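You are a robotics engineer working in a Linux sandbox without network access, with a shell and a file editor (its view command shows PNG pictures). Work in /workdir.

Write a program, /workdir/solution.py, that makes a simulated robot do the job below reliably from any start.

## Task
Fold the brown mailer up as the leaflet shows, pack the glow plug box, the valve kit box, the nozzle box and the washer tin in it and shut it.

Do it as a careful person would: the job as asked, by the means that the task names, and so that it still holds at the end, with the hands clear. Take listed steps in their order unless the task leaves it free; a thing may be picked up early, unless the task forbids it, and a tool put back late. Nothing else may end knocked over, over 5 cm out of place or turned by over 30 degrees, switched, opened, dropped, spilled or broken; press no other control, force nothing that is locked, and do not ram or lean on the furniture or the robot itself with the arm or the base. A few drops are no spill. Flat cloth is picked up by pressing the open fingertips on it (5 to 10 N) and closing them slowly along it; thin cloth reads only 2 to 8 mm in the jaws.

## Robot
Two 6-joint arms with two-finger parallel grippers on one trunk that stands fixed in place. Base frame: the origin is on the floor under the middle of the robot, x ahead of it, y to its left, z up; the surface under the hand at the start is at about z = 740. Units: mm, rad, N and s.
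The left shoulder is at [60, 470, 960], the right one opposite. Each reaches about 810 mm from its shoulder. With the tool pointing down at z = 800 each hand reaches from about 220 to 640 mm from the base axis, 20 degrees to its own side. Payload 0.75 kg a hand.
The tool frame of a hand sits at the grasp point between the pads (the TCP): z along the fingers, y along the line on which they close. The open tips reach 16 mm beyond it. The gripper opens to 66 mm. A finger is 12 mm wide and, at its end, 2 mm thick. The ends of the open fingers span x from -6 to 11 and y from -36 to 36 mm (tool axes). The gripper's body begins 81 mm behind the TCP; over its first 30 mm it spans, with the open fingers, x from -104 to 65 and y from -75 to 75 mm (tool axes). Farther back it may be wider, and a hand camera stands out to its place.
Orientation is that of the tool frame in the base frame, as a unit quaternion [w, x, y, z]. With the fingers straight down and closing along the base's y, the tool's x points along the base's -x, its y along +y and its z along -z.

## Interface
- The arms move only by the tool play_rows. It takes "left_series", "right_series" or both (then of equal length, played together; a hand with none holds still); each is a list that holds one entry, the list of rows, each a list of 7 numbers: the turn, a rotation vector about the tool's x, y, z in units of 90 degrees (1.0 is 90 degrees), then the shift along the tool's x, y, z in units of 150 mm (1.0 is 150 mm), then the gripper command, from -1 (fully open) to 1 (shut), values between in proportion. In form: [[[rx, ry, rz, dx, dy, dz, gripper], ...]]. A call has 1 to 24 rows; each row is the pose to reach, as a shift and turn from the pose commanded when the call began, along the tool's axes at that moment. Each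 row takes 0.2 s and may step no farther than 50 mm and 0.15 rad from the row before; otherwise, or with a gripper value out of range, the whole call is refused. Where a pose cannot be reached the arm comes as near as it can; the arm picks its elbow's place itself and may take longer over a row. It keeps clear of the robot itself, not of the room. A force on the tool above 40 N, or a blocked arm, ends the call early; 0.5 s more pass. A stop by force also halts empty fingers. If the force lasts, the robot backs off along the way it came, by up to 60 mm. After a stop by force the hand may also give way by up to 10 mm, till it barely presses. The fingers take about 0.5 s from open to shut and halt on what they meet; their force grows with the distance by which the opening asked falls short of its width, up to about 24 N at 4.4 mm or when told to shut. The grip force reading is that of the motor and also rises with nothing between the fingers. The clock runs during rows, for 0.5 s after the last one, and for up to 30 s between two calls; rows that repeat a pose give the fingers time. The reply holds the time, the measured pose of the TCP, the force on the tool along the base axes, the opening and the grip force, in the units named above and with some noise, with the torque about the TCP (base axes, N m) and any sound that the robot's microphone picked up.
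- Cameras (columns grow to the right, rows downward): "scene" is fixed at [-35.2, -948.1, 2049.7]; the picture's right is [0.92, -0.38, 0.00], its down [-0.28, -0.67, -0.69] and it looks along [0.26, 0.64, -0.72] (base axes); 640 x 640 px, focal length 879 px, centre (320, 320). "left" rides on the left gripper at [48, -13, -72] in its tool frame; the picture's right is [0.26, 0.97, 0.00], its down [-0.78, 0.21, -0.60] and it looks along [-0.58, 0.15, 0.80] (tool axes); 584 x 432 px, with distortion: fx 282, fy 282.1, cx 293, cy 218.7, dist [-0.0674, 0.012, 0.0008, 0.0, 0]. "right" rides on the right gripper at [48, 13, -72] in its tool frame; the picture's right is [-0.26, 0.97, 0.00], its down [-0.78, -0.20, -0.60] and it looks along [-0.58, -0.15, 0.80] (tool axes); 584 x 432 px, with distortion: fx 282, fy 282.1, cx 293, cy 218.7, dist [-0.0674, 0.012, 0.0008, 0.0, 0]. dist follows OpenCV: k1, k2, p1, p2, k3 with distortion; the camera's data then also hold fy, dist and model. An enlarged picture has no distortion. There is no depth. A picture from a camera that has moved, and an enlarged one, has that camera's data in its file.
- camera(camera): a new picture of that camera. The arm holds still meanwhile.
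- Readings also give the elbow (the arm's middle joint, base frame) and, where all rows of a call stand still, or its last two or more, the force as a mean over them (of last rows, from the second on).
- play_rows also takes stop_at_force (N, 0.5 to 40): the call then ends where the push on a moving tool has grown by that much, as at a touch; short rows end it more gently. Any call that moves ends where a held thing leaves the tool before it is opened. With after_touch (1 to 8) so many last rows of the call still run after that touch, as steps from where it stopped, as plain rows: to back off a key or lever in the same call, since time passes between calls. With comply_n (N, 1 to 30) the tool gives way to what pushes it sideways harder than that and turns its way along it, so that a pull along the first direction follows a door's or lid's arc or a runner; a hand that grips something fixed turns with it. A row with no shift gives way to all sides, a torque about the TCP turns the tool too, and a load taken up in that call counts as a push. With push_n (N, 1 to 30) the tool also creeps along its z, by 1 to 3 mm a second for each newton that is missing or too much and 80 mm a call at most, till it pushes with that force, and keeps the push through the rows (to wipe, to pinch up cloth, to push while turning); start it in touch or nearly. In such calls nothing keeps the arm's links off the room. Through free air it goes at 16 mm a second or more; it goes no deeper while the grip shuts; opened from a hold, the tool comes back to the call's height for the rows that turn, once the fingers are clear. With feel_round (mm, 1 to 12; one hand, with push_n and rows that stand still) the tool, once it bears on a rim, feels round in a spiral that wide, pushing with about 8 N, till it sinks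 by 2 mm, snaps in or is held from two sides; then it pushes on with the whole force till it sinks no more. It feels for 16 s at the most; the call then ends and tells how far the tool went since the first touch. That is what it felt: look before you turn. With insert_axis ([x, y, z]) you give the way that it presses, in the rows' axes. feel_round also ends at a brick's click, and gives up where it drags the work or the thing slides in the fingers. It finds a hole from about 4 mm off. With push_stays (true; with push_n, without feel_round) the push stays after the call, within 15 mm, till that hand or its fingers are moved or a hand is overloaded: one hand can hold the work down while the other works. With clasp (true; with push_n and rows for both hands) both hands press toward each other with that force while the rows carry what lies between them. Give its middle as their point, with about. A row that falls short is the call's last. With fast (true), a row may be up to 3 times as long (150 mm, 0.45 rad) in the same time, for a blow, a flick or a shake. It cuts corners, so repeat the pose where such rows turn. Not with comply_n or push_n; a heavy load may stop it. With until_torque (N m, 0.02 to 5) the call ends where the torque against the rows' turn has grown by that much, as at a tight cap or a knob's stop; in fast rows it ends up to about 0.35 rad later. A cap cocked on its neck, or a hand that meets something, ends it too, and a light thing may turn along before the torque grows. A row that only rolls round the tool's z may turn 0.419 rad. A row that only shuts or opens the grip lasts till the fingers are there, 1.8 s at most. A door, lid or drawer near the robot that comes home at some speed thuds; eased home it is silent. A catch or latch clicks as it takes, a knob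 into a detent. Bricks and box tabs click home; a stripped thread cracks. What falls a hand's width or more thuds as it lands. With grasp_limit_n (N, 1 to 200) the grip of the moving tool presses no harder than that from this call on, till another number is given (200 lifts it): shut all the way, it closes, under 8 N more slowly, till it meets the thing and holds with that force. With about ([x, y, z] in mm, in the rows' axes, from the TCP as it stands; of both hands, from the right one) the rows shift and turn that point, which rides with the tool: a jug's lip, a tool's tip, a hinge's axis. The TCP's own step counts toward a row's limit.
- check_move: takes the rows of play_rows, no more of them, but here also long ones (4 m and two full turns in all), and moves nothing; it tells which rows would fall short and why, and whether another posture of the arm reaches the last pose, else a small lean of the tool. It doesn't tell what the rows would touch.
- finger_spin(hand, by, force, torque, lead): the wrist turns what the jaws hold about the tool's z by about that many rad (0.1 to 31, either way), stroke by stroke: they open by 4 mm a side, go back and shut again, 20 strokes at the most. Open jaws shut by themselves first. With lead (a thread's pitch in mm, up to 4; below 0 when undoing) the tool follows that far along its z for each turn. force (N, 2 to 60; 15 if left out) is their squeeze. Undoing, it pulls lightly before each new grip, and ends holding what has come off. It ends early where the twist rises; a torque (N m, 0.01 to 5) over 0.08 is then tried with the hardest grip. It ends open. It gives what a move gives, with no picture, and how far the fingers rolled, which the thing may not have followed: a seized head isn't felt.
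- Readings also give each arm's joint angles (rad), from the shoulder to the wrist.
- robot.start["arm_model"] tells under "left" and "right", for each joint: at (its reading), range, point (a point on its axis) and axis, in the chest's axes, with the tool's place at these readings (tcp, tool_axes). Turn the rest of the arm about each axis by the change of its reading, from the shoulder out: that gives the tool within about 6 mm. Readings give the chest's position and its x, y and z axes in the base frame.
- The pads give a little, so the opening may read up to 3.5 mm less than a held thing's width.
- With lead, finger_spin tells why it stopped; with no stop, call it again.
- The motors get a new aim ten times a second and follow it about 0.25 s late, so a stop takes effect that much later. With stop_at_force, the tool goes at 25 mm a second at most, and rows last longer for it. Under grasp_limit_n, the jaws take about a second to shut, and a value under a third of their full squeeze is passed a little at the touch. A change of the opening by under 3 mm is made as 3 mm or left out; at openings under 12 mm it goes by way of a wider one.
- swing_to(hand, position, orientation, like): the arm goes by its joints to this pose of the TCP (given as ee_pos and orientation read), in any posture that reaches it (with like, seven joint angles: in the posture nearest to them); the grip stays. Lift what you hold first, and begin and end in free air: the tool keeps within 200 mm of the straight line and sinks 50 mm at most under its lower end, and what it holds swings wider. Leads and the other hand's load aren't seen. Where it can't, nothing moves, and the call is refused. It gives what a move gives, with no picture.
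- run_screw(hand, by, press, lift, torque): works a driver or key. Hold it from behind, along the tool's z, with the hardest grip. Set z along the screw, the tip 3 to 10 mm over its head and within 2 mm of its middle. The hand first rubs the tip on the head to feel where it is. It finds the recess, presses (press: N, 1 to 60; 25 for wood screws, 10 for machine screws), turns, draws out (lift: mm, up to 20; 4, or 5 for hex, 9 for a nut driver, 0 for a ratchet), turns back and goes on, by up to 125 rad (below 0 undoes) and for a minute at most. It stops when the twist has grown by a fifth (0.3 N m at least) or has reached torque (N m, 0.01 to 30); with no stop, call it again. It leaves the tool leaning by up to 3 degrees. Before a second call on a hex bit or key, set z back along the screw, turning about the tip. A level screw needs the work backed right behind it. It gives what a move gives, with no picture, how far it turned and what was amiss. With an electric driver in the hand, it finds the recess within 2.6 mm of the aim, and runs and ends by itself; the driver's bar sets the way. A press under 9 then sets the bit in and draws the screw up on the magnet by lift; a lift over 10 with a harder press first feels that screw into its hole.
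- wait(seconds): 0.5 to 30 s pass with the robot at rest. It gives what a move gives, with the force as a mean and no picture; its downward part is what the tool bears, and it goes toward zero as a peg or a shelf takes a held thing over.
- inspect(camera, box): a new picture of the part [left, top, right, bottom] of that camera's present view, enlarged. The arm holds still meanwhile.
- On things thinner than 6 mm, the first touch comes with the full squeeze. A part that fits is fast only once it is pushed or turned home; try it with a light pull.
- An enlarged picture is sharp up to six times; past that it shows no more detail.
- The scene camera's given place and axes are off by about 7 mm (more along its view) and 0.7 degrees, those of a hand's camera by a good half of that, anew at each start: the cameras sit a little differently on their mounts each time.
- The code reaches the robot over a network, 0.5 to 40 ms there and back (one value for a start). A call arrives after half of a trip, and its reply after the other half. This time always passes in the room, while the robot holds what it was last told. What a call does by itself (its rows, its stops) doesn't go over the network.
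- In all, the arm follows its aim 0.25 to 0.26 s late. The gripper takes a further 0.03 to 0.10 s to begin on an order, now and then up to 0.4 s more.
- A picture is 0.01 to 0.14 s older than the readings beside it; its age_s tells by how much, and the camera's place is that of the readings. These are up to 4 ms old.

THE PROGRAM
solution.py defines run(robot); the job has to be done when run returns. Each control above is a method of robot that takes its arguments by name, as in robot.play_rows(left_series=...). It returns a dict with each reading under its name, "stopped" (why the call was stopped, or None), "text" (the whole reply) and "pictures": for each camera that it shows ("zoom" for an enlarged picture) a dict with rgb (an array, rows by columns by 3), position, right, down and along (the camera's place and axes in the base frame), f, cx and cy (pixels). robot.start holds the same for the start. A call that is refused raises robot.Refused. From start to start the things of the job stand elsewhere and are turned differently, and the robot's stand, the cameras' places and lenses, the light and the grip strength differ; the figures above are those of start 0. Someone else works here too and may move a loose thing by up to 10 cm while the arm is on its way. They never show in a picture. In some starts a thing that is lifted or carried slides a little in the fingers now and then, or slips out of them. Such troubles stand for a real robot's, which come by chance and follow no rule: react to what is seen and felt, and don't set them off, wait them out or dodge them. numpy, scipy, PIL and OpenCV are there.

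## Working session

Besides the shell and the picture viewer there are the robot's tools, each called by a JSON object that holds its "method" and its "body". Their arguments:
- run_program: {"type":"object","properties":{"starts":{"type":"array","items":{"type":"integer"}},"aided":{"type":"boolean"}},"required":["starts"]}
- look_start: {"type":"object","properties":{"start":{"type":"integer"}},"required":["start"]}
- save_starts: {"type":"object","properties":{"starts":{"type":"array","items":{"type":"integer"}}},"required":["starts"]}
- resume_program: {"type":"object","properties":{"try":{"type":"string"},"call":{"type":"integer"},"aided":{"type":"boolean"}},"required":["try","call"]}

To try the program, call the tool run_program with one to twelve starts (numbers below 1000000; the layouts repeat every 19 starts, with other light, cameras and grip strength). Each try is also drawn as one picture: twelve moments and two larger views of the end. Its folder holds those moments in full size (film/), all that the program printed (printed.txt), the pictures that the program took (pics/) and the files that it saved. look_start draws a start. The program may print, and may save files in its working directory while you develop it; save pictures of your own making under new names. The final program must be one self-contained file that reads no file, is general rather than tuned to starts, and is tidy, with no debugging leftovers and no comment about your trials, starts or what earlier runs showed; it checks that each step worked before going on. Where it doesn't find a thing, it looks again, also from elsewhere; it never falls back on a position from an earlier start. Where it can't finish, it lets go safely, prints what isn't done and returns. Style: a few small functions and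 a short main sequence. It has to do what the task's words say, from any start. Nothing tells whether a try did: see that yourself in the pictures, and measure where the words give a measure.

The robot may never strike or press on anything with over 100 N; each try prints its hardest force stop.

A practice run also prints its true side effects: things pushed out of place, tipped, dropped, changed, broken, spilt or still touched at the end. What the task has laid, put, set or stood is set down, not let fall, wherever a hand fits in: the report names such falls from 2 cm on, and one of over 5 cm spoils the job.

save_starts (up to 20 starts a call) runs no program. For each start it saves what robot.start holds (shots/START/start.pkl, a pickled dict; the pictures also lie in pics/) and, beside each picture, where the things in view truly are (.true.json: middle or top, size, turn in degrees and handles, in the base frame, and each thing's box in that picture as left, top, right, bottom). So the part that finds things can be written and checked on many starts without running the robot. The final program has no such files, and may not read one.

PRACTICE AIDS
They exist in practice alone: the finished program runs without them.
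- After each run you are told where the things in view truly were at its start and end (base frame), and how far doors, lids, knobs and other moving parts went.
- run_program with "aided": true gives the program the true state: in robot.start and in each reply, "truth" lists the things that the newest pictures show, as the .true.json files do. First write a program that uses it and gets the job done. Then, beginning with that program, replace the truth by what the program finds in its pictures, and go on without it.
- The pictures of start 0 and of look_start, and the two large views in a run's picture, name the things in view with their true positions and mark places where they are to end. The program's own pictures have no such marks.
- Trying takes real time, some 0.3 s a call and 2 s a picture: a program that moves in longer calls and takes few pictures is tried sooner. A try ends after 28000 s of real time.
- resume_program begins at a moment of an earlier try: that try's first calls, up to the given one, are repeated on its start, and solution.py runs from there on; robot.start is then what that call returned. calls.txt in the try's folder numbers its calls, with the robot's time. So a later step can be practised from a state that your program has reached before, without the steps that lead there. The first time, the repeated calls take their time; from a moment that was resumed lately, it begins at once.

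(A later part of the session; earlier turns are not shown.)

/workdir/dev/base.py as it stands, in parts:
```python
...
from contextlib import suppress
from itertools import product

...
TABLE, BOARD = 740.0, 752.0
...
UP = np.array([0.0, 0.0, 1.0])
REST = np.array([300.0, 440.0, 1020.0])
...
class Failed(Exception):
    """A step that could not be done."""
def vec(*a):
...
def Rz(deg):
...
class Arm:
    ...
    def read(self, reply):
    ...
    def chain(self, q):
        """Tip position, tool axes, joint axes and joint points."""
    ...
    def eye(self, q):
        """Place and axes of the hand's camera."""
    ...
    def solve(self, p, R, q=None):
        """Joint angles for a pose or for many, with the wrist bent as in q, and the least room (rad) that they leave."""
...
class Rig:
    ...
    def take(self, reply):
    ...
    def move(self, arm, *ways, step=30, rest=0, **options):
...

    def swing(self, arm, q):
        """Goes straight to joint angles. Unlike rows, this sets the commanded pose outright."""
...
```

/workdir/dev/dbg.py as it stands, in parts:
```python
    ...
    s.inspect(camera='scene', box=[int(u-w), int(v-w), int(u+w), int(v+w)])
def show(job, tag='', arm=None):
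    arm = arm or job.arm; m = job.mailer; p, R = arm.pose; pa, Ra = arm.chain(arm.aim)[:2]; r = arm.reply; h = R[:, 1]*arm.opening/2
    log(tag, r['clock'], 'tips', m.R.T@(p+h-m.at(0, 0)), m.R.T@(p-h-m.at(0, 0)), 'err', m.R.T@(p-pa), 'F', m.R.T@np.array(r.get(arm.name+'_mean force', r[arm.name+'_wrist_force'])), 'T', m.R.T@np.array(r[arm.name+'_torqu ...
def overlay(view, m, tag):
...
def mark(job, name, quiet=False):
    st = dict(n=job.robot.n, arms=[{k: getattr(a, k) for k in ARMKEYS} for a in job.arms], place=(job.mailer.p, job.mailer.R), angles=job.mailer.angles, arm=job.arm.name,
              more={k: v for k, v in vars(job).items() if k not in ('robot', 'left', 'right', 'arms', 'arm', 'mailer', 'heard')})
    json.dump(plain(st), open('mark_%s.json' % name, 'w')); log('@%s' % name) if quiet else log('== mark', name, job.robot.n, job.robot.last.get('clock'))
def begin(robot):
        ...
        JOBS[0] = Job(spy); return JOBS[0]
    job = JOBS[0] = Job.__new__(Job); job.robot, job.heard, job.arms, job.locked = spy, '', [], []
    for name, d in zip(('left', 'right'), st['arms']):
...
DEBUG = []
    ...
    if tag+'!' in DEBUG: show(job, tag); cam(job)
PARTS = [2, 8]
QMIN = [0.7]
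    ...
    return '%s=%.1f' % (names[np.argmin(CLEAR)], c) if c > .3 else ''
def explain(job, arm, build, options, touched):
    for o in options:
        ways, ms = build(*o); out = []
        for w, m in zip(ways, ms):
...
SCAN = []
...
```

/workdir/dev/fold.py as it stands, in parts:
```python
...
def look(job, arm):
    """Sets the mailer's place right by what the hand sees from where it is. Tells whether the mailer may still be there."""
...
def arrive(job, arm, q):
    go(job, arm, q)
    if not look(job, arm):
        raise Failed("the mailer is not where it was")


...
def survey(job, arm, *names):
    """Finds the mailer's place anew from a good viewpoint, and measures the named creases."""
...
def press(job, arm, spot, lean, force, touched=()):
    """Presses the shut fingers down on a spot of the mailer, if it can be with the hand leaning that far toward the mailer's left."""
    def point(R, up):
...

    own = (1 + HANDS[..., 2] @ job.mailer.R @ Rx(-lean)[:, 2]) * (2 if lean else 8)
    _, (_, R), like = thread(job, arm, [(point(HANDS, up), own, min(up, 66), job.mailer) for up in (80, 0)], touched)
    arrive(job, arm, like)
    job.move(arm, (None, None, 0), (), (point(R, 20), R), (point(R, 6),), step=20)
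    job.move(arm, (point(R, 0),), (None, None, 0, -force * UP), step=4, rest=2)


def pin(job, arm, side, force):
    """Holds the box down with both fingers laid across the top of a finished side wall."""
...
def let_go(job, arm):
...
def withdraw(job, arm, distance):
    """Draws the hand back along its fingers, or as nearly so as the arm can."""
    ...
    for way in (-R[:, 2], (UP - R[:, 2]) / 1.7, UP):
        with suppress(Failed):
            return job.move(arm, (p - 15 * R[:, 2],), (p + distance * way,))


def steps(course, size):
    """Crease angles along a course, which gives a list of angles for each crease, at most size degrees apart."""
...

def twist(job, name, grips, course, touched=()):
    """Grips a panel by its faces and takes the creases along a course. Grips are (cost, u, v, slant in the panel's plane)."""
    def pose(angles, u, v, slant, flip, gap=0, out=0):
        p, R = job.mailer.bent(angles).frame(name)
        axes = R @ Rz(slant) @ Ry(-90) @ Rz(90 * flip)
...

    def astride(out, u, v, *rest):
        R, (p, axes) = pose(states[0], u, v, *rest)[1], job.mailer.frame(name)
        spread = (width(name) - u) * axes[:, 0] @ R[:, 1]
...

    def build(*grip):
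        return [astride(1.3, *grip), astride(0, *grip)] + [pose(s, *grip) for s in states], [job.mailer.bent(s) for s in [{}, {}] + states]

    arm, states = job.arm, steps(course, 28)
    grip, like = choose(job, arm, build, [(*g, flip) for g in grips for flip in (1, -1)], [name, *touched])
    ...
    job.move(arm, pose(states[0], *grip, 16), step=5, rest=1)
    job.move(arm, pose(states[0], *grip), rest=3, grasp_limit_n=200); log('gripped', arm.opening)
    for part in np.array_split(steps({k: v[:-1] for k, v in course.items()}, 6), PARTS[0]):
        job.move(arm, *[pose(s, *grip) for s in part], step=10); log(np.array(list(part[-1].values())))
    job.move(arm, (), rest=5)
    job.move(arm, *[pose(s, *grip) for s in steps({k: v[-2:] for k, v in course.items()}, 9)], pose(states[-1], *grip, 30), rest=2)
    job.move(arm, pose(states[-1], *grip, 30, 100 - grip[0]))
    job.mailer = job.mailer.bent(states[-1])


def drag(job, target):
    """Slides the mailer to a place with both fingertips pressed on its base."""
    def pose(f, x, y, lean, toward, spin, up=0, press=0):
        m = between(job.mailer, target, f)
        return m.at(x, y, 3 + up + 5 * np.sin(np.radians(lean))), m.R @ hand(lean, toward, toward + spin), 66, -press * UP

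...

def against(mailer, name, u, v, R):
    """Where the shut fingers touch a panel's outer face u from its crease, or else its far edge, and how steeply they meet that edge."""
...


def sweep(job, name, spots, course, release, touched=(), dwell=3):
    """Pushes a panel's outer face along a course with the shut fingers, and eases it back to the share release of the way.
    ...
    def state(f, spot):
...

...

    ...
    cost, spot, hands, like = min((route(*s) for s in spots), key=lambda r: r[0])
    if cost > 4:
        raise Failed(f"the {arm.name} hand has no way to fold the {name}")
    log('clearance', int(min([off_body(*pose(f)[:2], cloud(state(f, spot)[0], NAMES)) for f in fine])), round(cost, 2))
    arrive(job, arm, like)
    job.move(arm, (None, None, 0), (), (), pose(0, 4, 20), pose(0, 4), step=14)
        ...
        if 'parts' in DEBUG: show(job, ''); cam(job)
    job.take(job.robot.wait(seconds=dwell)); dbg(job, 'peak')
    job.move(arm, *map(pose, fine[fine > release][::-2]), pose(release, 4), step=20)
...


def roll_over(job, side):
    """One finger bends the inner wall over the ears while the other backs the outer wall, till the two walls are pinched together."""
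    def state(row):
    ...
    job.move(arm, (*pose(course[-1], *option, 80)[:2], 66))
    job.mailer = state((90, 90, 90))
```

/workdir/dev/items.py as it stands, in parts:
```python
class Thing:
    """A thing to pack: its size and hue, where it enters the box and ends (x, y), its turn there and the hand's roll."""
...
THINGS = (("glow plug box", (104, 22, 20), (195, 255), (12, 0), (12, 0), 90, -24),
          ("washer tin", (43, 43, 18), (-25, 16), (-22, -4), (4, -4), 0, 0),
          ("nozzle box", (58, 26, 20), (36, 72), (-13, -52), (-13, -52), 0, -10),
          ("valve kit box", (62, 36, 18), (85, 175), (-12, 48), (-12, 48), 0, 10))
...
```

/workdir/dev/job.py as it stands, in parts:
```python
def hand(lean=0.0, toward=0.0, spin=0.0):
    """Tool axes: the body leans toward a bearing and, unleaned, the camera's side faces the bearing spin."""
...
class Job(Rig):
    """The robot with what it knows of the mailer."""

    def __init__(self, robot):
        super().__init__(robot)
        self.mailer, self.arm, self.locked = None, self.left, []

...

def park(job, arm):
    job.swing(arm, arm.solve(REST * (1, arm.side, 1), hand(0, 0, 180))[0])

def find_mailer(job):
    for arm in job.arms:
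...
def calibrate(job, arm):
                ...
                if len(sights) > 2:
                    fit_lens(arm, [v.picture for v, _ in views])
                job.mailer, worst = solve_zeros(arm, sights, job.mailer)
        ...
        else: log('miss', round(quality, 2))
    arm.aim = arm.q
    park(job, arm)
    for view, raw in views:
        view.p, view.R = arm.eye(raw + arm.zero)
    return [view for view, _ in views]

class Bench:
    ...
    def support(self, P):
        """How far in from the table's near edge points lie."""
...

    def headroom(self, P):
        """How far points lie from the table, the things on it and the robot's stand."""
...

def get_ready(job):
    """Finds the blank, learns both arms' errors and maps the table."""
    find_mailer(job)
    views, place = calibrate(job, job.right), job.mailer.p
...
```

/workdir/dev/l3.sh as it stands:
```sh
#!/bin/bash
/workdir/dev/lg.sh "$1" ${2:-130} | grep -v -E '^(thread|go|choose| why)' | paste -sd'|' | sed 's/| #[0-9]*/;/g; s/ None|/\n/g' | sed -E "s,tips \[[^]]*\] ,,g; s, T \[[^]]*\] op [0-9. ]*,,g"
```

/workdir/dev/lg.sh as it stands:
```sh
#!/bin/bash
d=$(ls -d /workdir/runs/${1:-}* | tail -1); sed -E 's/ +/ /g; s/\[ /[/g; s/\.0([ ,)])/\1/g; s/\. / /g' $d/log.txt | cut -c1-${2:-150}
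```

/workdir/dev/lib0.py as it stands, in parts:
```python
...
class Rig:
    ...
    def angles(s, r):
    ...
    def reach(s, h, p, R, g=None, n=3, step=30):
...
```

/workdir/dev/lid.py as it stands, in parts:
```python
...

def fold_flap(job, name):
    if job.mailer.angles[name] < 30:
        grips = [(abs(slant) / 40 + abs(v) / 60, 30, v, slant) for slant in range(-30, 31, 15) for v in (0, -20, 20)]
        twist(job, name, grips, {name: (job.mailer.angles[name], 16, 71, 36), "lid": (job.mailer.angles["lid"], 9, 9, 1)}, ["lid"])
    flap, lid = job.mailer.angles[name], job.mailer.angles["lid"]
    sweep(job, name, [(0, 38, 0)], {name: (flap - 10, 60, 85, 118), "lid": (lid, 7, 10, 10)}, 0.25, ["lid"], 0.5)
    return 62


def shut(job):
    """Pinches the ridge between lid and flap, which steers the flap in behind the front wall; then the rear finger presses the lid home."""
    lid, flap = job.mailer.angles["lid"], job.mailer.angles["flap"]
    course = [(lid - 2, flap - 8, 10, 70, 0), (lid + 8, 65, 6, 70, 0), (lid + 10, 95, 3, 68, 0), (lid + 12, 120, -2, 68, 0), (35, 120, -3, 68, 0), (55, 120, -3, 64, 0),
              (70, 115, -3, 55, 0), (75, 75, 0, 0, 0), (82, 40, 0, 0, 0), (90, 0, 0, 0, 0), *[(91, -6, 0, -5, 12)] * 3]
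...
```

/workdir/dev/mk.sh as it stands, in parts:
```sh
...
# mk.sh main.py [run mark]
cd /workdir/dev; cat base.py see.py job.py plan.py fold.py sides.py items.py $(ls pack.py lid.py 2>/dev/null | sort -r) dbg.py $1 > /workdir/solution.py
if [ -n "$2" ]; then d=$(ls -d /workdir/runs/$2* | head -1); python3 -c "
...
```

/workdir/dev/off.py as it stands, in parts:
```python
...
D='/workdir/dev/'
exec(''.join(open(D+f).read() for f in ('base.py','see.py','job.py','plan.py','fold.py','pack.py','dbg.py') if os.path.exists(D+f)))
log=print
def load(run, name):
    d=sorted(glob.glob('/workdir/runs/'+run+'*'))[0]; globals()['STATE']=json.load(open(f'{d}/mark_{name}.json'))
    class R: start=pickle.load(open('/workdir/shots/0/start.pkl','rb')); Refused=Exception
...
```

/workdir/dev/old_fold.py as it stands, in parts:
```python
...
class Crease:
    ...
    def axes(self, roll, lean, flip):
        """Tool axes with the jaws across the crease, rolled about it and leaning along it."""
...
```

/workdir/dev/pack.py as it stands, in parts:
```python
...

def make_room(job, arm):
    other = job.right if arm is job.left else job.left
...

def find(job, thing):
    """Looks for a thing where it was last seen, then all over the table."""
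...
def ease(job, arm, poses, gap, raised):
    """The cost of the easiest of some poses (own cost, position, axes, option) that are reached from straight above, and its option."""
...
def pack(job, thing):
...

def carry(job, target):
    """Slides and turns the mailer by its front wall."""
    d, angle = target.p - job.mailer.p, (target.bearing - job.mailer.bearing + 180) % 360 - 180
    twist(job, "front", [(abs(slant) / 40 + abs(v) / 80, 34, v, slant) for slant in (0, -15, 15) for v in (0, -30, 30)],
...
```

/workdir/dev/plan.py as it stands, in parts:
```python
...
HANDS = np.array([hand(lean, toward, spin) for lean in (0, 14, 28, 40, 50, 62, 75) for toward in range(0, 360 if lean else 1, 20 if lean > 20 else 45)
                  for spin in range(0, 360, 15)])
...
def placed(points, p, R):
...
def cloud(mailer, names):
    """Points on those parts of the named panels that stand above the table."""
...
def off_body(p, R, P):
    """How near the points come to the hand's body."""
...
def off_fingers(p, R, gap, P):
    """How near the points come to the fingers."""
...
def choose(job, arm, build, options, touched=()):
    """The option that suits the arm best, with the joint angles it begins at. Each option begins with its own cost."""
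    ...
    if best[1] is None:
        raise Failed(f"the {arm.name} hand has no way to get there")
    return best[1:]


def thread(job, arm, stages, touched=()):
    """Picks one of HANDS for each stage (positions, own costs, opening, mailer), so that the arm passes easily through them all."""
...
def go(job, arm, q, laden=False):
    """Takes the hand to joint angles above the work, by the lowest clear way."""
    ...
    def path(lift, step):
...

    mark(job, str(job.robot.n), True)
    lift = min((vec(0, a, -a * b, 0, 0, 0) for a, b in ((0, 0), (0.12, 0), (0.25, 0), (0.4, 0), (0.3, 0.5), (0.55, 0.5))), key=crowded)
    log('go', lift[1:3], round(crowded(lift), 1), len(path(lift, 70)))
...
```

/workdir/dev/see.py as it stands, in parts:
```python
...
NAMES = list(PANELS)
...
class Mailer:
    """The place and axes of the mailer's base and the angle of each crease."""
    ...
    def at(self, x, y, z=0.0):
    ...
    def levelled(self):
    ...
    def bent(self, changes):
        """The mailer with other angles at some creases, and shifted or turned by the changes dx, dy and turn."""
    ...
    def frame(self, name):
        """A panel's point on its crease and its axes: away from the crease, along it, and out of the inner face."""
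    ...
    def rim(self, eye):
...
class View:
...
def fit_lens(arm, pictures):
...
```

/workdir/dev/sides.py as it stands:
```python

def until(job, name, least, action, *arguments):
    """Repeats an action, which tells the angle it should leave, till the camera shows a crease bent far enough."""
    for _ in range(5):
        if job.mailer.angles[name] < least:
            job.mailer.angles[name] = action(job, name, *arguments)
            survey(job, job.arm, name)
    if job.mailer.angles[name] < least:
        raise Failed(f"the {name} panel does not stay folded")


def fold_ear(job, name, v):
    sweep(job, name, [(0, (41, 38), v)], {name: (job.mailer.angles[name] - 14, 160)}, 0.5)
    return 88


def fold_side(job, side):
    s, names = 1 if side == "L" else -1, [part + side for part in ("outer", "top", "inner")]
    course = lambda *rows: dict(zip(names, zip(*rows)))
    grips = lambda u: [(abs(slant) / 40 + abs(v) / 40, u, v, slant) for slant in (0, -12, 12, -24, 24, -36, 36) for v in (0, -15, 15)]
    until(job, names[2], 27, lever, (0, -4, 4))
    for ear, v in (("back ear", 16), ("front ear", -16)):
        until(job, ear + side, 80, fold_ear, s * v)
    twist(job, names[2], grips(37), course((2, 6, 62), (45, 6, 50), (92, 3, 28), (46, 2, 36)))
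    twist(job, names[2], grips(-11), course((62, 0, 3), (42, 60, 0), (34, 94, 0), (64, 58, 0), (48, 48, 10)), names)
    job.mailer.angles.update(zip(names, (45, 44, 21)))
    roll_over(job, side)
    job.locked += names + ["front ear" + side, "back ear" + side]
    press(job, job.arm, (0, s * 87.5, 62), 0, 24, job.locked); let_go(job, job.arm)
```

View /workdir/pics/m.png

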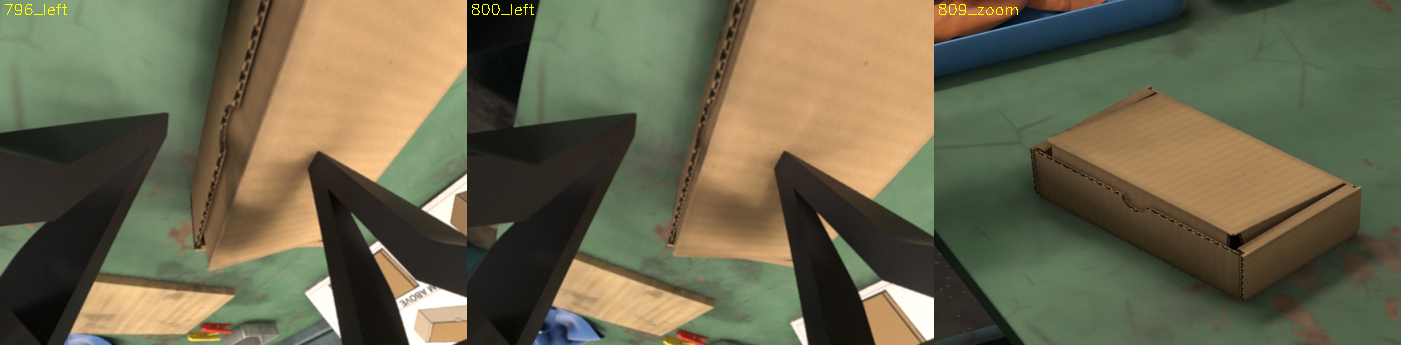

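```bash
cd /workdir/dev; for f in m5 m6 m8 m9 m10 m11 m13 m14 m16; do echo "# $f"; tail -n +3 $f.py | cut -c1-260; done; cat reh.py; for r in 041 042 043 047; do echo == $r; ./l3.sh $r 90 | cut -c1-900; done
```

```text
# m5
    drag(job, Mailer(m.at(22, -42), m.R, m.angles))
    for name, spots in (('front', (-40, 40)), ('back earL', (7,))):
        for rest in (25, 42):
            lever(job, name, spots); cam(job); truth(job)
            if FAKE(job): job.mailer.angles[name] = rest
    look(job, {}); mark(job, 'lev')
    hold(job, job.mailer.at(0, -160, 3)); show(job, 'hold', Rt)
    e = 'back earL'; S = lambda *rows: dict(zip(('back', e), zip(*rows))); PARTS[0] = 4
    twist(job, e, [(abs(s + 37) / 20, 18, v, s) for s in (-30, -35, -40, -45, -50) for v in (0, -6)], S((0, 56), (25, 56), (50, 50), (70, 40), (92, 30), (44, 30)), ['back', 'wingL'])
    cam(job); mark(job, 'tw1')
    twist(job, e, [(abs(s + 55) / 20, u, v, s) for s in (-45, -50, -55, -60) for u in (24, 30) for v in (2, -3)], S((44, 30), (60, 15), (80, 0), (100, 0), (118, 0), (134, 0), (69, 10)), ['back', 'wingL'])
    cam(job); mark(job, 'tw'); zoom(job, job.mailer.at(30, 30, 40), 450)
# m6
    for k in range(2):
        lever(job, 'back earL', (7,)); cam(job); truth(job); mark(job, 'e%d' % k)
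# m8
    let_go(job, Rt); hold(job, job.mailer.at(0, -180, 3))
    sweep(job, 'lid', [(0, (30, 20, -5, -10), (70, 30))], {'back': (58, 152)}, 0.15, ['wingL', 'back', 'flap'], 25); job.mailer.angles.update({'back': 85, 'back earL': 0})
    cam(job, 'scene'); mark(job, 'bw')
    sweep(job, 'front', [(0, (52, 48, 46, 44), 45)], {'front': (34, 150)}, 0.35, dwell=10); job.mailer.angles['front'] = 86
    cam(job, 'scene'); mark(job, 'fw')
    sweep(job, 'front earL', [(0, (42, 38), -16)], {'front earL': (-12, 160)}, 0.5); job.mailer.angles['front earL'] = 88
    cam(job, 'scene'); mark(job, 'fe')
    sweep(job, 'back earL', [(0, (42, 38), 16)], {'back earL': (-12, 160)}, 0.5); job.mailer.angles['back earL'] = 88
    zoom(job, job.mailer.at(0, 30, 40), 400); cam(job, 'scene'); mark(job, 'be')
# m9
    job.mailer.angles.update({'front': 80, 'back': 76})
    for rest in (23, 36):
        lever(job, 'innerL', (0, -4, 4)); cam(job); job.mailer.angles['innerL'] = rest
    sweep(job, 'back earL', [(0, (42, 38), 16)], {'back earL': (-12, 160)}, 0.5); job.mailer.angles['back earL'] = 85
    sweep(job, 'front earL', [(0, (42, 38), -16)], {'front earL': (-12, 160)}, 0.5); job.mailer.angles['front earL'] = 85
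    let_go(job, Rt); hold(job, 0, -62)
    mark(job, 'il'); PARTS[0] = 6; DEBUG[:] = ['parts']
    S = lambda *rows: dict(zip(('outerL', 'topL', 'innerL'), zip(*rows)))
    sweep(job, 'innerL', [(0, (44, 42, 44, 44, 44, 42, 40), 0)], S((0, 0, 32), (15, 3, 52), (52, 4, 55), (88, 6, 62), (90, 30, 75), (90, 55, 88), (90, 78, 100)), 1)
    mark(job, 'so')
# m10
    let_go(job, Rt); park(job, Rt)
    twist(job, 'front', [(abs(s) / 40 + abs(v) / 80, 34, v, s) for s in (0, -15, 15) for v in (0, -30, 30)], {'front': (76, 76, 76), 'turn': (0, -35, -35)})
    cam(job, 'scene')
    hold(job, 0, -180); mark(job, 'turned'); PARTS[0] = 3
    S = lambda *rows: dict(zip(('outerL', 'topL', 'innerL'), zip(*rows)))
    twist(job, 'innerL', [(abs(s) / 40 + abs(v) / 40, 38, v, s) for s in (0, -15, 15, -30, 30) for v in (0, -15, 15)], S((2, 6, 62), (10, 10, 90), (45, 8, 62), (72, 5, 48), (34, 5, 47)))
    look(job); mark(job, 'tws'); PARTS[0] = 6; DEBUG[:] = ['parts']
    roll_over(job, 'L'); cam(job); zoom(job, job.mailer.at(0, 70, 40), 200)
    mark(job, 'so')
# m11
    press(job, L, (0, 87.5, 62), 0, 24, ['topL', 'innerL', 'outerL', 'front earL', 'back earL']); let_go(job, L)
    job.mailer.angles.update(outerL=90, topL=81, innerL=99, front=85, back=85)
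    let_go(job, Rt); park(job, Rt); m = job.mailer
    d = vec(385, 170, 740) - m.p
    twist(job, 'front', [(abs(s) / 40 + abs(v) / 80, 34, v, s) for s in (0, -15, 15) for v in (0, -30, 30)], {'front': (85,) * 4, 'turn': (0, 90, 180, 180), 'dx': (0, 0, d[0], d[0]), 'dy': (0, 40, d[1], d[1])})
    look(job); park(job, L); mark(job, 'carried')
    press(job, Rt, (0, 87, 62), 45, 24, ["topL", "innerL", "outerL", "front earL", "back earL"]); mark(job, 'turned')
    fold_side(job, 'R'); cam(job, 'scene'); mark(job, 'box')
# m13
    job = begin(robot); L, Rt = job.arms; m = job.mailer; PARTS[0] = 1; t = time.process_time()
    fold_side(job, 'R'); cam(job, 'scene'); mark(job, 'box'); log('cpu', time.process_time() - t)
# m14
    roll_over(job, 'R'); job.locked += ["topR", "innerR", "outerR", "front earR", "back earR"]
    press(job, job.arm, (0, -87.5, 62), 0, 24, job.locked); let_go(job, job.arm); mark(job, 'box')
# m16
    def play(arm, rows, **k):
        if k.get('fast') and len(rows) > 30:
            for r in rows[::6]: log(r[0], arm.chain(r[0])[0])
        P(arm, rows, **k)
    job.play = play
    fold_wing(job, 'wingR')
exec(open('/workdir/dev/off.py').read())
import copy
COST=[]
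def log(*a):
    if not isinstance(a[0],str): return
    if a[0]=='choose': COST.append(a[1])
    elif a[0]=='thread': COST.append(a[1]/2)
    if VERB: print(*a)
VERB=False
def go(job,arm,q): arm.aim=q; arm.raw=q-arm.zero; arm.gap=66
look=zoom=show=cam=dbg=lambda *a,**k:None
def _move(job,arm,*ways,step=30,**k):
    q,arm.gap,arm.load=job.trace(arm,ways,30)[-1]; arm.aim=q; arm.raw=q-arm.zero; arm.opening=max(arm.gap,2.5); return True
Job.move=_move; Job.take=lambda *a:None
def fresh(r,beta,phi=-40,angles={}):
    job=load('053','il'); job.robot.wait=lambda **k:None; job.bench.clear=job.bench.clear*0+300
    job.mailer=Mailer(vec(60,470,740)+Rz(phi)@vec(r,0,0),Rz(phi+beta)).bent(angles)
    a=job.right; go(job,a,a.solve(vec(300,-440,1020),hand(0,0,180))[0]); return job
def scan(title,f,angles,rs=(330,400,470,540),betas=range(-45,106,15)):
    print(title,'  '.join('%d'%b for b in betas) if title.endswith(':') else '')
    for r in rs:
        out=[]
        for b in betas:
            COST.clear()
            try: f(fresh(r,b,angles=angles)); out.append('%d'%min(9,max(COST)))
            except Failed: out.append('-')
        print(' ',r,''.join(out),end='')
    print()
== 041
 #34 x=368 y=226 z=741 yaw=4|look 0.81 89 [0.6 0.9 -1.4] -0.2 {}; x=389 y=193; yaw=6|look 0.83 97 [-1.7 7 -0 ] 1.6 {}|look 0.93 56 [-1.5 -3.7 0.8] 0.1 {}; FW=55; FW=25|look 0.95 57 [-0.7 1.1 -0.6] -0.1 {}; FW=75; FW=36|look 0.83 58 [-0.7 0.6 1.5] -0.1 {}; LBE=15|look 0.78 61 [-0.5 0.5 0 ] 0.1 {}; LBE=20|look 0.77 65 [-0.2 0.8 1.3] -0.1 {}|== mark lev 85
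hold 149.8 [21.1 -178.5 1.8] err [-2.3 -0.5 -3.6] F [-1.4 -0.5 9.5|look 0.89 130 [0.9 1.3 -3.9] -0.2 {}; LBE=10; LBE=15|gripped 0.0|[20 56.]|[45 51.2]|[70 40.]|[92 30.]|== mark tw1 108
look 0.74 59 [-0 -2.1 0.1] 0.4 {}|gripped 0.0|[65 11.2]|[90 0.]|[113.5 0 ]|[134 0.]|== mark tw 121 None
== 042
 #86 LBE=20 FW=36 x=388 y=193 z=742 yaw=5|look 0.78 62 [1.2 -0.2 -1.1] 0.4 {}|shut 139.3 [72.9 136.9 0.9] err [-3.1 -0.9 -2.3] F [-6.1 3.5 18.1] T ; LBE=72|peak 142.6 [73.6 112.7 42.1] err [-2.6 -2.6 -4.6] F [-6.3 5.6 16 ] T ; LBE=34|== mark e0 96
look 0.81 68 [0.6 0.5 0.7] 0.3 {}|shut 152 [73.6 130.2 0.6] err [-2.5 -1.5 -2.6] F [-4.7 2.5 16.4] T [-; LBE=78|peak 155.4 [74.3 109.6 38.1] err [-1.8 -2.5 -4.7] F [-5.8 5.7 16.6] T; LBE=39|== mark e1 107 None
== 043
 #108 LBE=39 FW=36 x=388 y=193 z=742 yaw=5|hold 174.5 [20.6 -180.1 1.7] err [-2.8 -1.3 -3.5] F [-0.4 -0.1 11.|== mark held 112 174.5|look 0.84 129 [-0.6 1.3 -4.2] -0.8 {}; LBE=34; LBE=56|gripped 2.1; BW=18|[20 56.]; LBE=51 BW=42|[45 51.2]; LBE=40|[70 40.]; LBE=32|[92 30.]|== mark tw1 130
look 0.9 73 [1 0.9 0.9] 0.3 {}|gripped 2.1; LBE=11|[65 11.2]; LBE=1|[90 0.]|[113.5 0 ]|[134 0.]; LBE=13|== mark tw 143 None
== 047
 #144 LBE=13 x=390 y=193 z=741 yaw=5; BW=70 FW=36|look 0.81 108 [4.1 0.9 0.4] 0.3 {}; LBE=-1 RBE=-2 BW=137; LBE=-9 RBE=-7|peak 307.8 [19.9 36.3 31.3] err [7.2 6.2 5.3] F [3 3.2 8.4] T [1.4 1; LBE=4 RBE=-1|== mark bw 160 None; BW=82|look 0.98 61 [-2.8 -1.3 -0.6] -0.9 {}; RFE=-2 FW=137; RFE=-5 FW=140; RFE=-14 FW=143|peak 347.8 [-22.2 -49.3 28.9] err [-5.3 -4.3 3.3] F [-8.1 6.9 9.7]; RFE=-1 FW=85|== mark fw 171
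look 0.59 57 [2 2 0.2] 0.9 {}; LFE=76; FW=79 LFE=151|peak 392.6 [-33.7 57.3 16.7] err [1.7 0.6 0.9] F [-2.1 2.3 3.7] T [; LFE=87|== mark fe 185
look 0.52 67 [-1.5 -0.3 -0 ] -0.6 {}; LBE=88; LBE=155 BW=75|peak 432.9 [35.7 55.5 16.2] err [-1 -0.8 0 ] F [-5.2 2.3 3.8] T [-1.; LBE=89 LFE=75|== mark be 199 None
```

```bash
cd /workdir/dev; mkdir -p bak9; cp base.py see.py job.py plan.py fold.py sides.py items.py pack.py lid.py dbg.py bak9/; python3 - <<'E'
def sub(f,a,b):
    s=open(f).read(); assert a in s,(f,a); open(f,'w').write(s.replace(a,b))
def cut(f,a,b,new=''):
    s=open(f).read(); i=s.index(a); j=s.index(b,i) if b else len(s); open(f,'w').write(s[:i]+new+s[j:])
sub('base.py','from itertools import product','from copy import copy\nfrom itertools import product')
sub('base.py','''    def swing(self, arm, q):''','''    def wait(self, seconds):
        self.take(self.robot.wait(seconds=seconds))

    def swing(self, arm, q):''')
sub('job.py','''    """The robot with what it knows of the mailer."""
''','''    """The robot with what it knows of the mailer, the table and the things still to be packed."""

    real = True
''')
sub('job.py','self.mailer, self.arm, self.locked = None, self.left, []','self.mailer, self.bench, self.arm, self.locked, self.costs = None, None, self.left, [], []\n        self.things, self.vacated = [Thing(*row) for row in THINGS], []')
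cut('job.py','def park(job, arm):','def find_mailer','''class Rehearsal(Job):
    """A copy of the job in which the arms move in thought alone."""

    real = False

    def __init__(self, job, mailer):
        self.left, self.right = self.arms = [copy(arm) for arm in job.arms]
        self.mailer, self.bench, self.arm, self.locked, self.costs = mailer.bent({}), job.bench, self.left, list(job.locked), [0]

    def play(self, arm, rows, **options):
        arm.aim, arm.gap, arm.load = rows[-1]
        arm.raw, arm.opening, self.heard = arm.aim - arm.zero, max(arm.gap, 2), "click"

    def swing(self, arm, q):
        self.play(arm, [(q, 66, np.zeros(3))])

    def wait(self, seconds):
        pass


def park(job, arm):
    q = arm.solve(REST * (1, arm.side, 1), hand(0, 0, 180))[0]
    if np.abs(q - arm.aim).max() > 0.02:
        if job.bench:
            go(job, arm, q)
        job.swing(arm, q)


def make_room(job, arm):
    park(job, job.right if arm is job.left else job.left)


''')
sub('job.py','''                    fit_lens(arm, [v.picture for v, _ in views])''','''                    with suppress(Failed):
                        fit_lens(arm, [v.picture for v, _ in views])''')
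sub('job.py','''    arm.aim = arm.q
    park(job, arm)
''','''    arm.aim = arm.q
    park(job, arm); log('lens', arm.lens[0] - arm.mount[0])
    if len(sights) < 3:
        raise Failed(f"the {arm.name} hand's camera could not make out the flat mailer")
''')
cut('pack.py','def make_room(job, arm):','def find(job')
cut('pack.py','\n\ndef carry(job, target):',None)
sub('plan.py','''        raise Failed(f"the {arm.name} hand has no way to get there")
''','''        raise Failed(f"the {arm.name} hand has no way to get there")
    job.costs.append(best[0])
''')
sub('plan.py','''    mark(job, str(job.robot.n), True)
''','''    if not job.real:
        return job.swing(arm, q)
    mark(job, str(job.robot.n), True)
''')
sub('fold.py','''    if not look(job, arm):
        raise Failed("the mailer is not''','''    if job.real and not look(job, arm):
        raise Failed("the mailer is not''')
sub('fold.py','job.take(job.robot.wait(seconds=dwell))','job.wait(dwell)')
sub('fold.py','''    if cost > 4:
        raise Failed(f"the {arm.name} hand has no way to fold''','''    job.costs.append(cost)
    if cost > 4:
        raise Failed(f"the {arm.name} hand has no way to fold''')
sub('fold.py','''    log('clearance', int(min([off_body(*pose(f)[:2], cloud(state(f, spot)[0], NAMES)) for f in fine])), round(cost, 2))
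''','')
sub('fold.py','''    _, (_, R), like = thread(job, arm, [(point(HANDS, up), own, min(up, 66), job.mailer) for up in (80, 0)], touched)
''','''    cost, (_, R), like = thread(job, arm, [(point(HANDS, up), own, min(up, 66), job.mailer) for up in (80, 0)], touched)
    job.costs.append(cost)
    if cost > 4:
        raise Failed(f"the {arm.name} hand cannot press on the mailer")
''')
cut('fold.py','    job.move(arm, pose(states[0], *grip), rest=3, grasp_limit_n=200)','def against(','''    job.move(arm, pose(states[0], *grip), rest=3, grasp_limit_n=200); log('gripped', arm.opening)
    fine = steps({k: v[:-1] for k, v in course.items()}, 6)
    for k in range(0, len(fine), 8):
        if arm.opening < 0.8:
            raise Failed(f"the {name} panel is not in the grip")
        job.move(arm, *[pose(s, *grip) for s in fine[k:k + 8]], step=10)
        job.mailer = first.bent(fine[k:k + 4][-1])
    job.move(arm, (), rest=5)
    job.move(arm, *[pose(s, *grip) for s in steps({k: v[-2:] for k, v in course.items()}, 9)], pose(states[-1], *grip, 30), rest=2)
    job.mailer = first.bent(states[-1])
    job.move(arm, pose(states[-1], *grip, 30, 100 - grip[0]))


''')
s=open('fold.py').read(); i=s.index('def twist('); j=s.index('def against(')
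t=s[i:j]
t=t.replace('p, R = job.mailer.bent(angles).frame(name)','p, R = first.bent(angles).frame(name)').replace('[1], job.mailer.frame(name)','[1], first.frame(name)').replace('[job.mailer.bent(s) for s in [{}, {}] + states]','[first.bent(s) for s in [{}, {}] + states]')
t=t.replace('arm, states = job.arm, steps(course, 28)','arm, first, states = job.arm, job.mailer, steps(course, 28)').replace('    arrive(job, arm, like)\n','    arrive(job, arm, like)\n    first = job.mailer\n')
t=t.replace('job.move(arm, pose(states[-1], *grip, 30, 100 - grip[0]))','withdraw(job, arm, 100 - grip[0])')
open('fold.py','w').write(s[:i]+t+s[j:])
sub('fold.py','''    job.mailer = state((90, 90, 90))
''','')
open('sides.py','w').write('''

def until(job, name, least, action, *arguments):
    """Repeats an action, which tells the angle it should leave, till the camera shows a crease bent far enough."""
    for k in range(5):
        if job.mailer.angles[name] >= least - 1.5 * k:
            return
        job.mailer.angles[name] = action(job, name, *arguments)
        if job.real:
            survey(job, job.arm, name)
    raise Failed(f"the {name} panel does not stay folded")


def hold(job, side):
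    """The right hand keeps the mailer from sliding, by a side that is finished or still flat."""
    if not job.right.load.any():
        make_room(job, job.right)
        if "outer" + side in job.locked:
            pin(job, job.right, side, 22)
        else:
            press(job, job.right, (0, -185, 3), -45, 27)


def lift_back(job, name):
    """Raises the back wall, and the lid with it, by its ear."""
    ear, touched = "back earL", [name, "wingL"]
    if job.mailer.angles[name] < 30:
        grips = [(abs(slant + 37) / 20, 18, v, slant) for slant in range(-50, -29, 5) for v in (0, -6)]
        twist(job, ear, grips, {name: (job.mailer.angles[name], 25, 50, 70, 92, 44), ear: (56, 56, 50, 40, 30, 30)}, touched)
    grips = [(abs(slant + 55) / 20, u, v, slant) for slant in range(-60, -44, 5) for u in (24, 30) for v in (2, -3)]
    twist(job, ear, grips, {name: (job.mailer.angles[name], 60, 80, 134, 69), ear: (30, 15, 0, 0, 10)}, touched)
    return 69


def fold_wall(job, name):
    start = job.mailer.angles[name]
    if name == "back":
        sweep(job, "lid", [(0, (30, 20, -5, -10), (70, 30))], {name: (start - 11, 152)}, 0.15, ["wingL", "back", "flap"], 25)
    else:
        sweep(job, name, [(0, 44, 45)], {name: (start * 0.9, 150)}, 0.35 * (start < 60), dwell=12)
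    return 84


def raise_walls(job):
    until(job, "front", 32, lever, (-40, 40))
    if job.mailer.angles["back"] < 30:
        until(job, "back earL", 32, lever, (7,))
    hold(job, "R")
    until(job, "back", 58, lift_back)
    for name in ("back", "front"):
        until(job, name, 82, fold_wall)


def fold_ear(job, name, v):
    sweep(job, name, [(0, (41, 38), v)], {name: (job.mailer.angles[name] - 14, 160)}, 0.5 * (job.mailer.angles[name] < 20))
    return 88


def fold_side(job, side):
    s, names = 1 if side == "L" else -1, [part + side for part in ("outer", "top", "inner")]
    course = lambda *rows: dict(zip(names, zip(*rows)))
    grips = lambda u: [(abs(slant) / 40 + abs(v) / 40, u, v, slant) for slant in (0, -12, 12, -24, 24, -36, 36) for v in (0, -15, 15)]
    hold(job, "R" if side == "L" else "L")
    if job.mailer.angles[names[0]] < 25:
        until(job, names[2], 29, lever, (0, -4, 4))
    for ear, v in (("back ear", 16), ("front ear", -16)):
        until(job, ear + side, 80, fold_ear, s * v)
    if job.mailer.angles[names[0]] < 25:
        twist(job, names[2], grips(37), course((2, 6, 62), (45, 6, 50), (92, 3, 28), (46, 2, 36)))
    if job.mailer.angles[names[1]] < 25:
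        twist(job, names[2], grips(-11), course((62, 0, 3), (42, 60, 0), (34, 94, 0), (64, 58, 0), (48, 48, 10)), names)
        job.mailer.angles.update(zip(names, (45, 44, 21)))
    if not job.locked:
        sweep(job, "front", [(0, 44, 50), (0, 44, -40)], {"front": (68, 100)}, 0, ["front ear" + side], 1)
        sweep(job, "flap", [(0, 20, 20)], {"back": (70, 98)}, 0.2, ["lid"], 1)
        job.mailer.angles.update(front=84, back=84)
    roll_over(job, side)
    if "click" not in job.heard:
        job.mailer.angles.update(zip(names, (55, 48, 52)))
        raise Failed("the side wall's tabs did not click home")
    job.locked += names + ["front ear" + side, "back ear" + side] + ["front", "back"] * bool(job.locked)
    job.mailer.angles.update(dict.fromkeys(job.locked, 90))
''')
s=open('lid.py').read()
i=s.index('def fold_flap'); j=s.index('def shut')
s=s[:i]+'''def fold_flap(job, name):
    grips = [(abs(slant) / 40 + abs(v) / 60, 30, v, slant) for slant in range(-30, 31, 15) for v in (0, -20, 20)]
    twist(job, name, grips, {name: (job.mailer.angles[name], 16, 71, 36), "lid": (job.mailer.angles["lid"], 9, 9, 1)}, ["lid"])
    return 35


def wing(job, side):
    if job.mailer.angles["wing" + side] < 88:
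        hold(job, "R" if side == "L" else "L")
        until(job, "wing" + side, 90, fold_wing)


'''+s[j:]
s=s.replace('''    lid, flap = job.mailer.angles["lid"], job.mailer.angles["flap"]
    course = [(lid - 2''','''    until(job, "flap", 27, fold_flap)
    lid, flap = job.mailer.angles["lid"], job.mailer.angles["flap"]
    course = [(lid - 2''')
open('lid.py','w').write(s)
open('place.py','w').write('''

def footprint(mailer):
    """Points on the outline of the mailer's low parts, in its own axes."""
    P = Mailer(np.zeros(3), np.eye(3), mailer.angles).rim(1e5 * UP)[0][::2]
    return P[P[:, 2] < 45]


def passage(mailer, target, angle):
    """The course that turns the mailer by an angle about the middle of its footprint while it takes it to a place."""
    P, f = footprint(mailer), np.linspace(0, 1, 3 + int(abs(angle) / 20))
    middle = (P.min(0) + P.max(0)) / 2 @ mailer.R.T
    swung = np.array([middle - Rz(a) @ middle for a in f * angle])
    dx, dy, _ = (swung + np.outer(f, target.p - mailer.p - swung[-1])).T
    return {"dx": dx, "dy": dy, "turn": f * angle}


def drag(job, course):
    """Slides the mailer with both fingertips pressed on its base."""
    def pose(state, lean, toward, spin, up=0, press=0):
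        m = job.mailer.bent(state)
        return m.at(0, 0, 3 + up + 5 * np.sin(np.radians(lean))), m.R @ hand(lean, toward, toward + spin), 66, -press * UP

    def build(*option):
        return [pose(s, *option, up) for s, up in zip(ends, (80, 0, 0, 80))], [job.mailer.bent(s) for s in ends]

    arm, states = job.arm, steps(course, 20)
    ends = states[:1] * 2 + states[-1:] * 2
    option, like = choose(job, arm, build, [(lean / 60, lean, toward, spin) for lean in (0, 12, 24) for toward in range(0, 360, 30) for spin in (0, 180)])
    arrive(job, arm, like)
    job.move(arm, pose({}, *option, 5))
    job.move(arm, pose({}, *option), pose({}, *option, 0, 10), step=4, rest=1)
    job.move(arm, *[pose(s, *option, 0, 10) for s in states], step=10, rest=1)
    job.mailer = job.mailer.bent(states[-1])
    let_go(job, arm)


def shift(job, course):
    """Slides the mailer along a course, by its front wall once that stands."""
    if job.mailer.angles["front"] < 60:
        return drag(job, course)
    grips = [(abs(slant) / 40 + abs(v) / 80, 34, v, slant) for slant in (0, -15, 15) for v in (0, -30, 30)]
    twist(job, "front", grips, {name: (*values, values[-1]) for name, values in course.items()})


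def rehearse(job, mailer, action, *arguments):
    """How hard the hardest move of an action would be with the mailer in some place."""
    rehearsal = Rehearsal(job, mailer); QUIET.append(1)
    try:
        action(rehearsal, *arguments)
        return max(rehearsal.costs)
    except Failed as why:
        WHY[:] = [why, len(rehearsal.costs)]
        return np.inf
    finally: QUIET.pop(); SCAN[:] = np.round(rehearsal.costs[1:], 1)


def places(job, facings, distance, held):
    """Free places for the mailer, likeliest first: turned by about one of the facings from the left arm's line, about that far
    from its shoulder, and with the spot held (y) in the right hand's reach."""
    mailer, bench, found = job.mailer.levelled(), job.bench, []
    p = np.array(list(product(range(240, 541, 12), range(0, 421, 12), [TABLE])))
    (x, y, _), outline = (p - job.left.points[1]).T, footprint(mailer)
    for bearing in range(0, 360, 5) if mailer.angles["front"] >= 60 else [mailer.bearing]:
        P = placed(outline, p, Rz(bearing))
        clear = np.minimum(bench.aside(P), bench.support(P) + 30).min(1)
        askew = np.min([abs((bearing - np.degrees(np.arctan2(y, x)) - facing + 180) % 360 - 180) for facing in facings], 0)
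        stretch = np.linalg.norm((p + held * Rz(bearing)[:, 1] - job.right.points[1])[:, :2], axis=1)
        cost = askew / 12 + ((np.hypot(x, y) - distance) / 60) ** 2 + (stretch - 640).clip(0) ** 2 / 900 + (30 - clear).clip(0) ** 2 / 250
        found += [(c, *at, bearing) for c, at in zip(cost[clear > 4], p[clear > 4])]
    found = np.array(found).reshape(-1, 5)
    while len(found):
        best = found[found[:, 0].argmin()]
        yield Mailer(best[1:4], Rz(best[4]), mailer.angles)
        found = found[np.linalg.norm((found - best)[:, 1:] * (1, 1, 1, 4), axis=1) > 36]


def arrange(job, stage, side, wish):
    """Moves the mailer, if need be, to where a rehearsal shows that the hands can do a stage with ease."""
    def clear(course):
        return min(job.bench.aside(placed(outline, m.p, m.R)).min() for m in map(mailer.bent, steps(course, 8)))

    mailer = job.mailer.levelled()
    outline, best = footprint(mailer), (rehearse(job, mailer, stage, side) - 0.5, None); log('here', mailer.p, round(mailer.bearing), best[0], np.array(SCAN), WHY)
    if best[0] > 1.5:
        stand_back(job)
    for k, target in zip(range(16), places(job, *wish)):
        if best[0] < 1.5 + k / 4:
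            break
        angle = (target.bearing - mailer.bearing + 180) % 360 - 180
        for course in [passage(mailer, target, a) for a in (angle, angle - 360 * np.sign(angle)) if abs(a) < 250]:
            cost = max(min(0, clear({"turn": (0, 0)})) - clear(course), 0) / 4; log('way', target.p, round(target.bearing), round(course["turn"][-1]), round(cost, 1))
            if cost < 4 and (cost := max(cost, rehearse(job, mailer, shift, course))) < best[0]:
                best = min(best, (max(cost, rehearse(job, target, stage, side)), course), key=lambda b: b[0]); log('there', round(cost, 1), best[0], np.array(SCAN), WHY)
                if cost < 1.5:
                    break
    if best[1]:
        shift(job, best[1])
        survey(job, job.arm)
        job.mailer = job.mailer.levelled()
    elif np.isinf(best[0]):
        raise Failed("there is no place where the hands can do it")


def stand_back(job):
    """Lets go of whatever the hands hold or press, and parks them."""
    for arm in job.arms:
        with suppress(Failed):
            if arm.load.any():
                let_go(job, arm)
            elif off_fingers(*arm.pose, arm.opening, job.mailer.rim(1e5 * UP)[0]) < 25:
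                job.move(arm, (None, None, max(arm.opening, 24)), rest=2)
                withdraw(job, arm, 90)
        park(job, arm)
''')
sub('dbg.py','''def log(*a):
''','''QUIET = []; WHY = []
def log(*a):
    if QUIET and 'loud' not in DEBUG: return
''')
sub('dbg.py','''def show(job, tag='', arm=None):
''','''def show(job, tag='', arm=None):
    if not job.real: return
''')
sub('dbg.py','''def explain(job, arm, build, options, touched):
''','''def explain(job, arm, build, options, touched):
    if QUIET and 'loud' not in DEBUG: return
''')
sub('dbg.py',"job.robot, job.heard, job.arms, job.locked = spy, '', [], []","job.robot, job.heard, job.arms, job.locked, job.costs, job.things, job.vacated = spy, '', [], [], [], [Thing(*r) for r in THINGS], []")
sub('dbg.py',"'mailer', 'heard')","'mailer', 'heard', 'costs')")
sub('dbg.py','PARTS = [2, 8]','PARTS = [1, 1]')
sub('mk.sh','$(ls pack.py lid.py 2>/dev/null | sort -r)','pack.py lid.py place.py')
open('off.py','w').write(open('off.py').read().replace("'fold.py','pack.py',","'fold.py','sides.py','items.py','pack.py','lid.py','place.py',").replace('log=print\n',"def log(*a):\n    if not QUIET or 'loud' in DEBUG: print(*a)\n"))
E
cat > s1.py <<'E'
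exec(open('/workdir/dev/off.py').read())
import time
from multiprocessing import Pool
def fresh(r,beta,phi=-42,angles={},locked=[]):
    job=load('069_start7','cal'); job.bench.clear=job.bench.clear*0+300; job.locked=list(locked)
    job.mailer=Mailer(vec(60,470,740)+Rz(phi)@vec(r,0,0),Rz(phi+beta)).bent({**angles,**dict.fromkeys(locked,90)}); return job
LL=['outerL','topL','innerL','front earL','back earL']; RR=[n[:-1]+'R' for n in LL]+['front','back']
CASES={'walls':(lambda j:raise_walls(j),{},[]),'sideL':(lambda j:fold_side(j,'L'),dict(front=83,back=83),[]),'sideR':(lambda j:fold_side(j,'R'),dict(front=85,back=85),LL),
 'wingR':(lambda j:wing(j,'R'),{},LL+RR),'wingL':(lambda j:wing(j,'L'),dict(wingR=95),LL+RR),'shut':(lambda j:shut(j),dict(wingR=95,wingL=95),LL+RR)}
def one(a):
    k,r,b=a; f,ang,lock=CASES[k]; job=fresh(r,b,angles=ang,locked=lock); t=time.process_time(); c=rehearse(job,job.mailer,f)
    return ('%.1f@%d'%(c,np.argmax(SCAN)) if c<99 else 'X@%d'%len(SCAN)),time.process_time()-t
if __name__=='__main__':
    if 'nohold' in sys.argv: hold=lambda *a:None
    k=sys.argv[1]; rs=eval(sys.argv[2]); bs=eval(sys.argv[3]); print(k,' '.join('%7d'%b for b in bs))
    with Pool(2) as P:
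        for r in rs:
            o=P.map(one,[(k,r,b) for b in bs],1); print(r,' ',' '.join('%7s'%x[0] for x in o),' %.0fs'%max(x[1] for x in o),flush=True)
E
export OMP_NUM_THREADS=1 OPENBLAS_NUM_THREADS=1; time python3 s1.py walls "(300,360,420,480,540)" "(-45,-20,0,15,30,45,60,75)" nohold
```

```text
Traceback (most recent call last):
  File "/workdir/dev/s1.py", line 14, in <module>
    if 'nohold' in sys.argv: hold=lambda *a:None
                   ^^^
NameError: name 'sys' is not defined. Did you forget to import 'sys'?

real	0m0.062s
user	0m0.045s
sys	0m0.008s
```

```bash
cd /workdir/dev; cat > off.py <<'E'
# offline: the program's parts with the state of a mark, and a run's pictures as views
import os; os.environ['OMP_NUM_THREADS']=os.environ['OPENBLAS_NUM_THREADS']='1'
import glob, json, pickle, sys
D='/workdir/dev/'
for f_ in ('base.py','see.py','job.py','plan.py','fold.py','sides.py','items.py','pack.py','lid.py','place.py','main.py','dbg.py'):
    if os.path.exists(D+f_): exec(compile(open(D+f_).read(),f_,'exec'))
def log(*a):
    if not QUIET or 'loud' in DEBUG: print(*a)
def load(run, name):
    d=sorted(glob.glob('/workdir/runs/'+run+('' if 'start' in run else '*')))[0]; globals()['STATE']=json.load(open(f'{d}/mark_{name}.json'))
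    class Fake: start=pickle.load(open('/workdir/shots/0/start.pkl','rb')); Refused=Exception
    job=begin(Fake()); job.dir=d
    for a in job.arms: a.raw=a.aim-a.zero; a.opening=a.gap
    return job
def shot(job, f, opening=66):
    pic=json.load(open(f[:-4]+'.json')); pic['rgb']=cv2.imread(f)[...,::-1]; view=View(pic)
    if 'left' in f or 'right' in f:
        arm=job.left if 'left' in f else job.right; R=view.R@arm.mount[1].T
        q=arm.solve(view.p-R@arm.mount[0]+arm.offset,R)[0]+arm.zero; view.p,view.R=arm.eye(q); view.hide_fingers(*arm.chain(q)[:2],opening)
    return view
def files(job, pat='*'): return [f for f in sorted(glob.glob(job.dir+'/pics/'+pat+'.png')) if '/000_' not in f]
E
python3 - <<'E'
s=open('job.py').read()
i=s.index('    def headroom'); j=s.index('\n\ndef get_ready')
s=s[:i]+'''    def aside(self, P):
        """How far points lie from the things on the table and the robot's stand."""
        z = P[..., 2] % TABLE
        return np.minimum(np.maximum(P[..., 0] - 190, z - 92), np.maximum(self.read(self.clear, P), z - self.read(self.height, P)))

    def headroom(self, P):
        return np.minimum(P[..., 2] - TABLE, self.aside(P))
'''.replace('% TABLE','- TABLE')+s[j:]
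open('job.py','w').write(s)
E
time python3 s1.py walls "(300,360,420,480,540)" "(-45,-20,0,15,30,45,60,75)" nohold
```

```text
walls     -45     -20       0      15      30      45      60      75
300       X@4     X@4     X@8     X@0     X@0     X@0     X@0     X@0  5s
360       X@4     X@4     X@4     X@4     X@0     X@0     X@0     X@4  2s
420       X@4     X@4     X@4     X@4     X@4   3.6@4   3.5@4     X@5  3s
480       X@2     X@4     X@4     X@4     X@4     X@4     X@4     X@4  0s
540       X@2     X@2     X@0     X@4     X@4     X@4     X@4     X@4  1s
real	0m19.473s
user	0m33.421s
sys	0m2.117s
```

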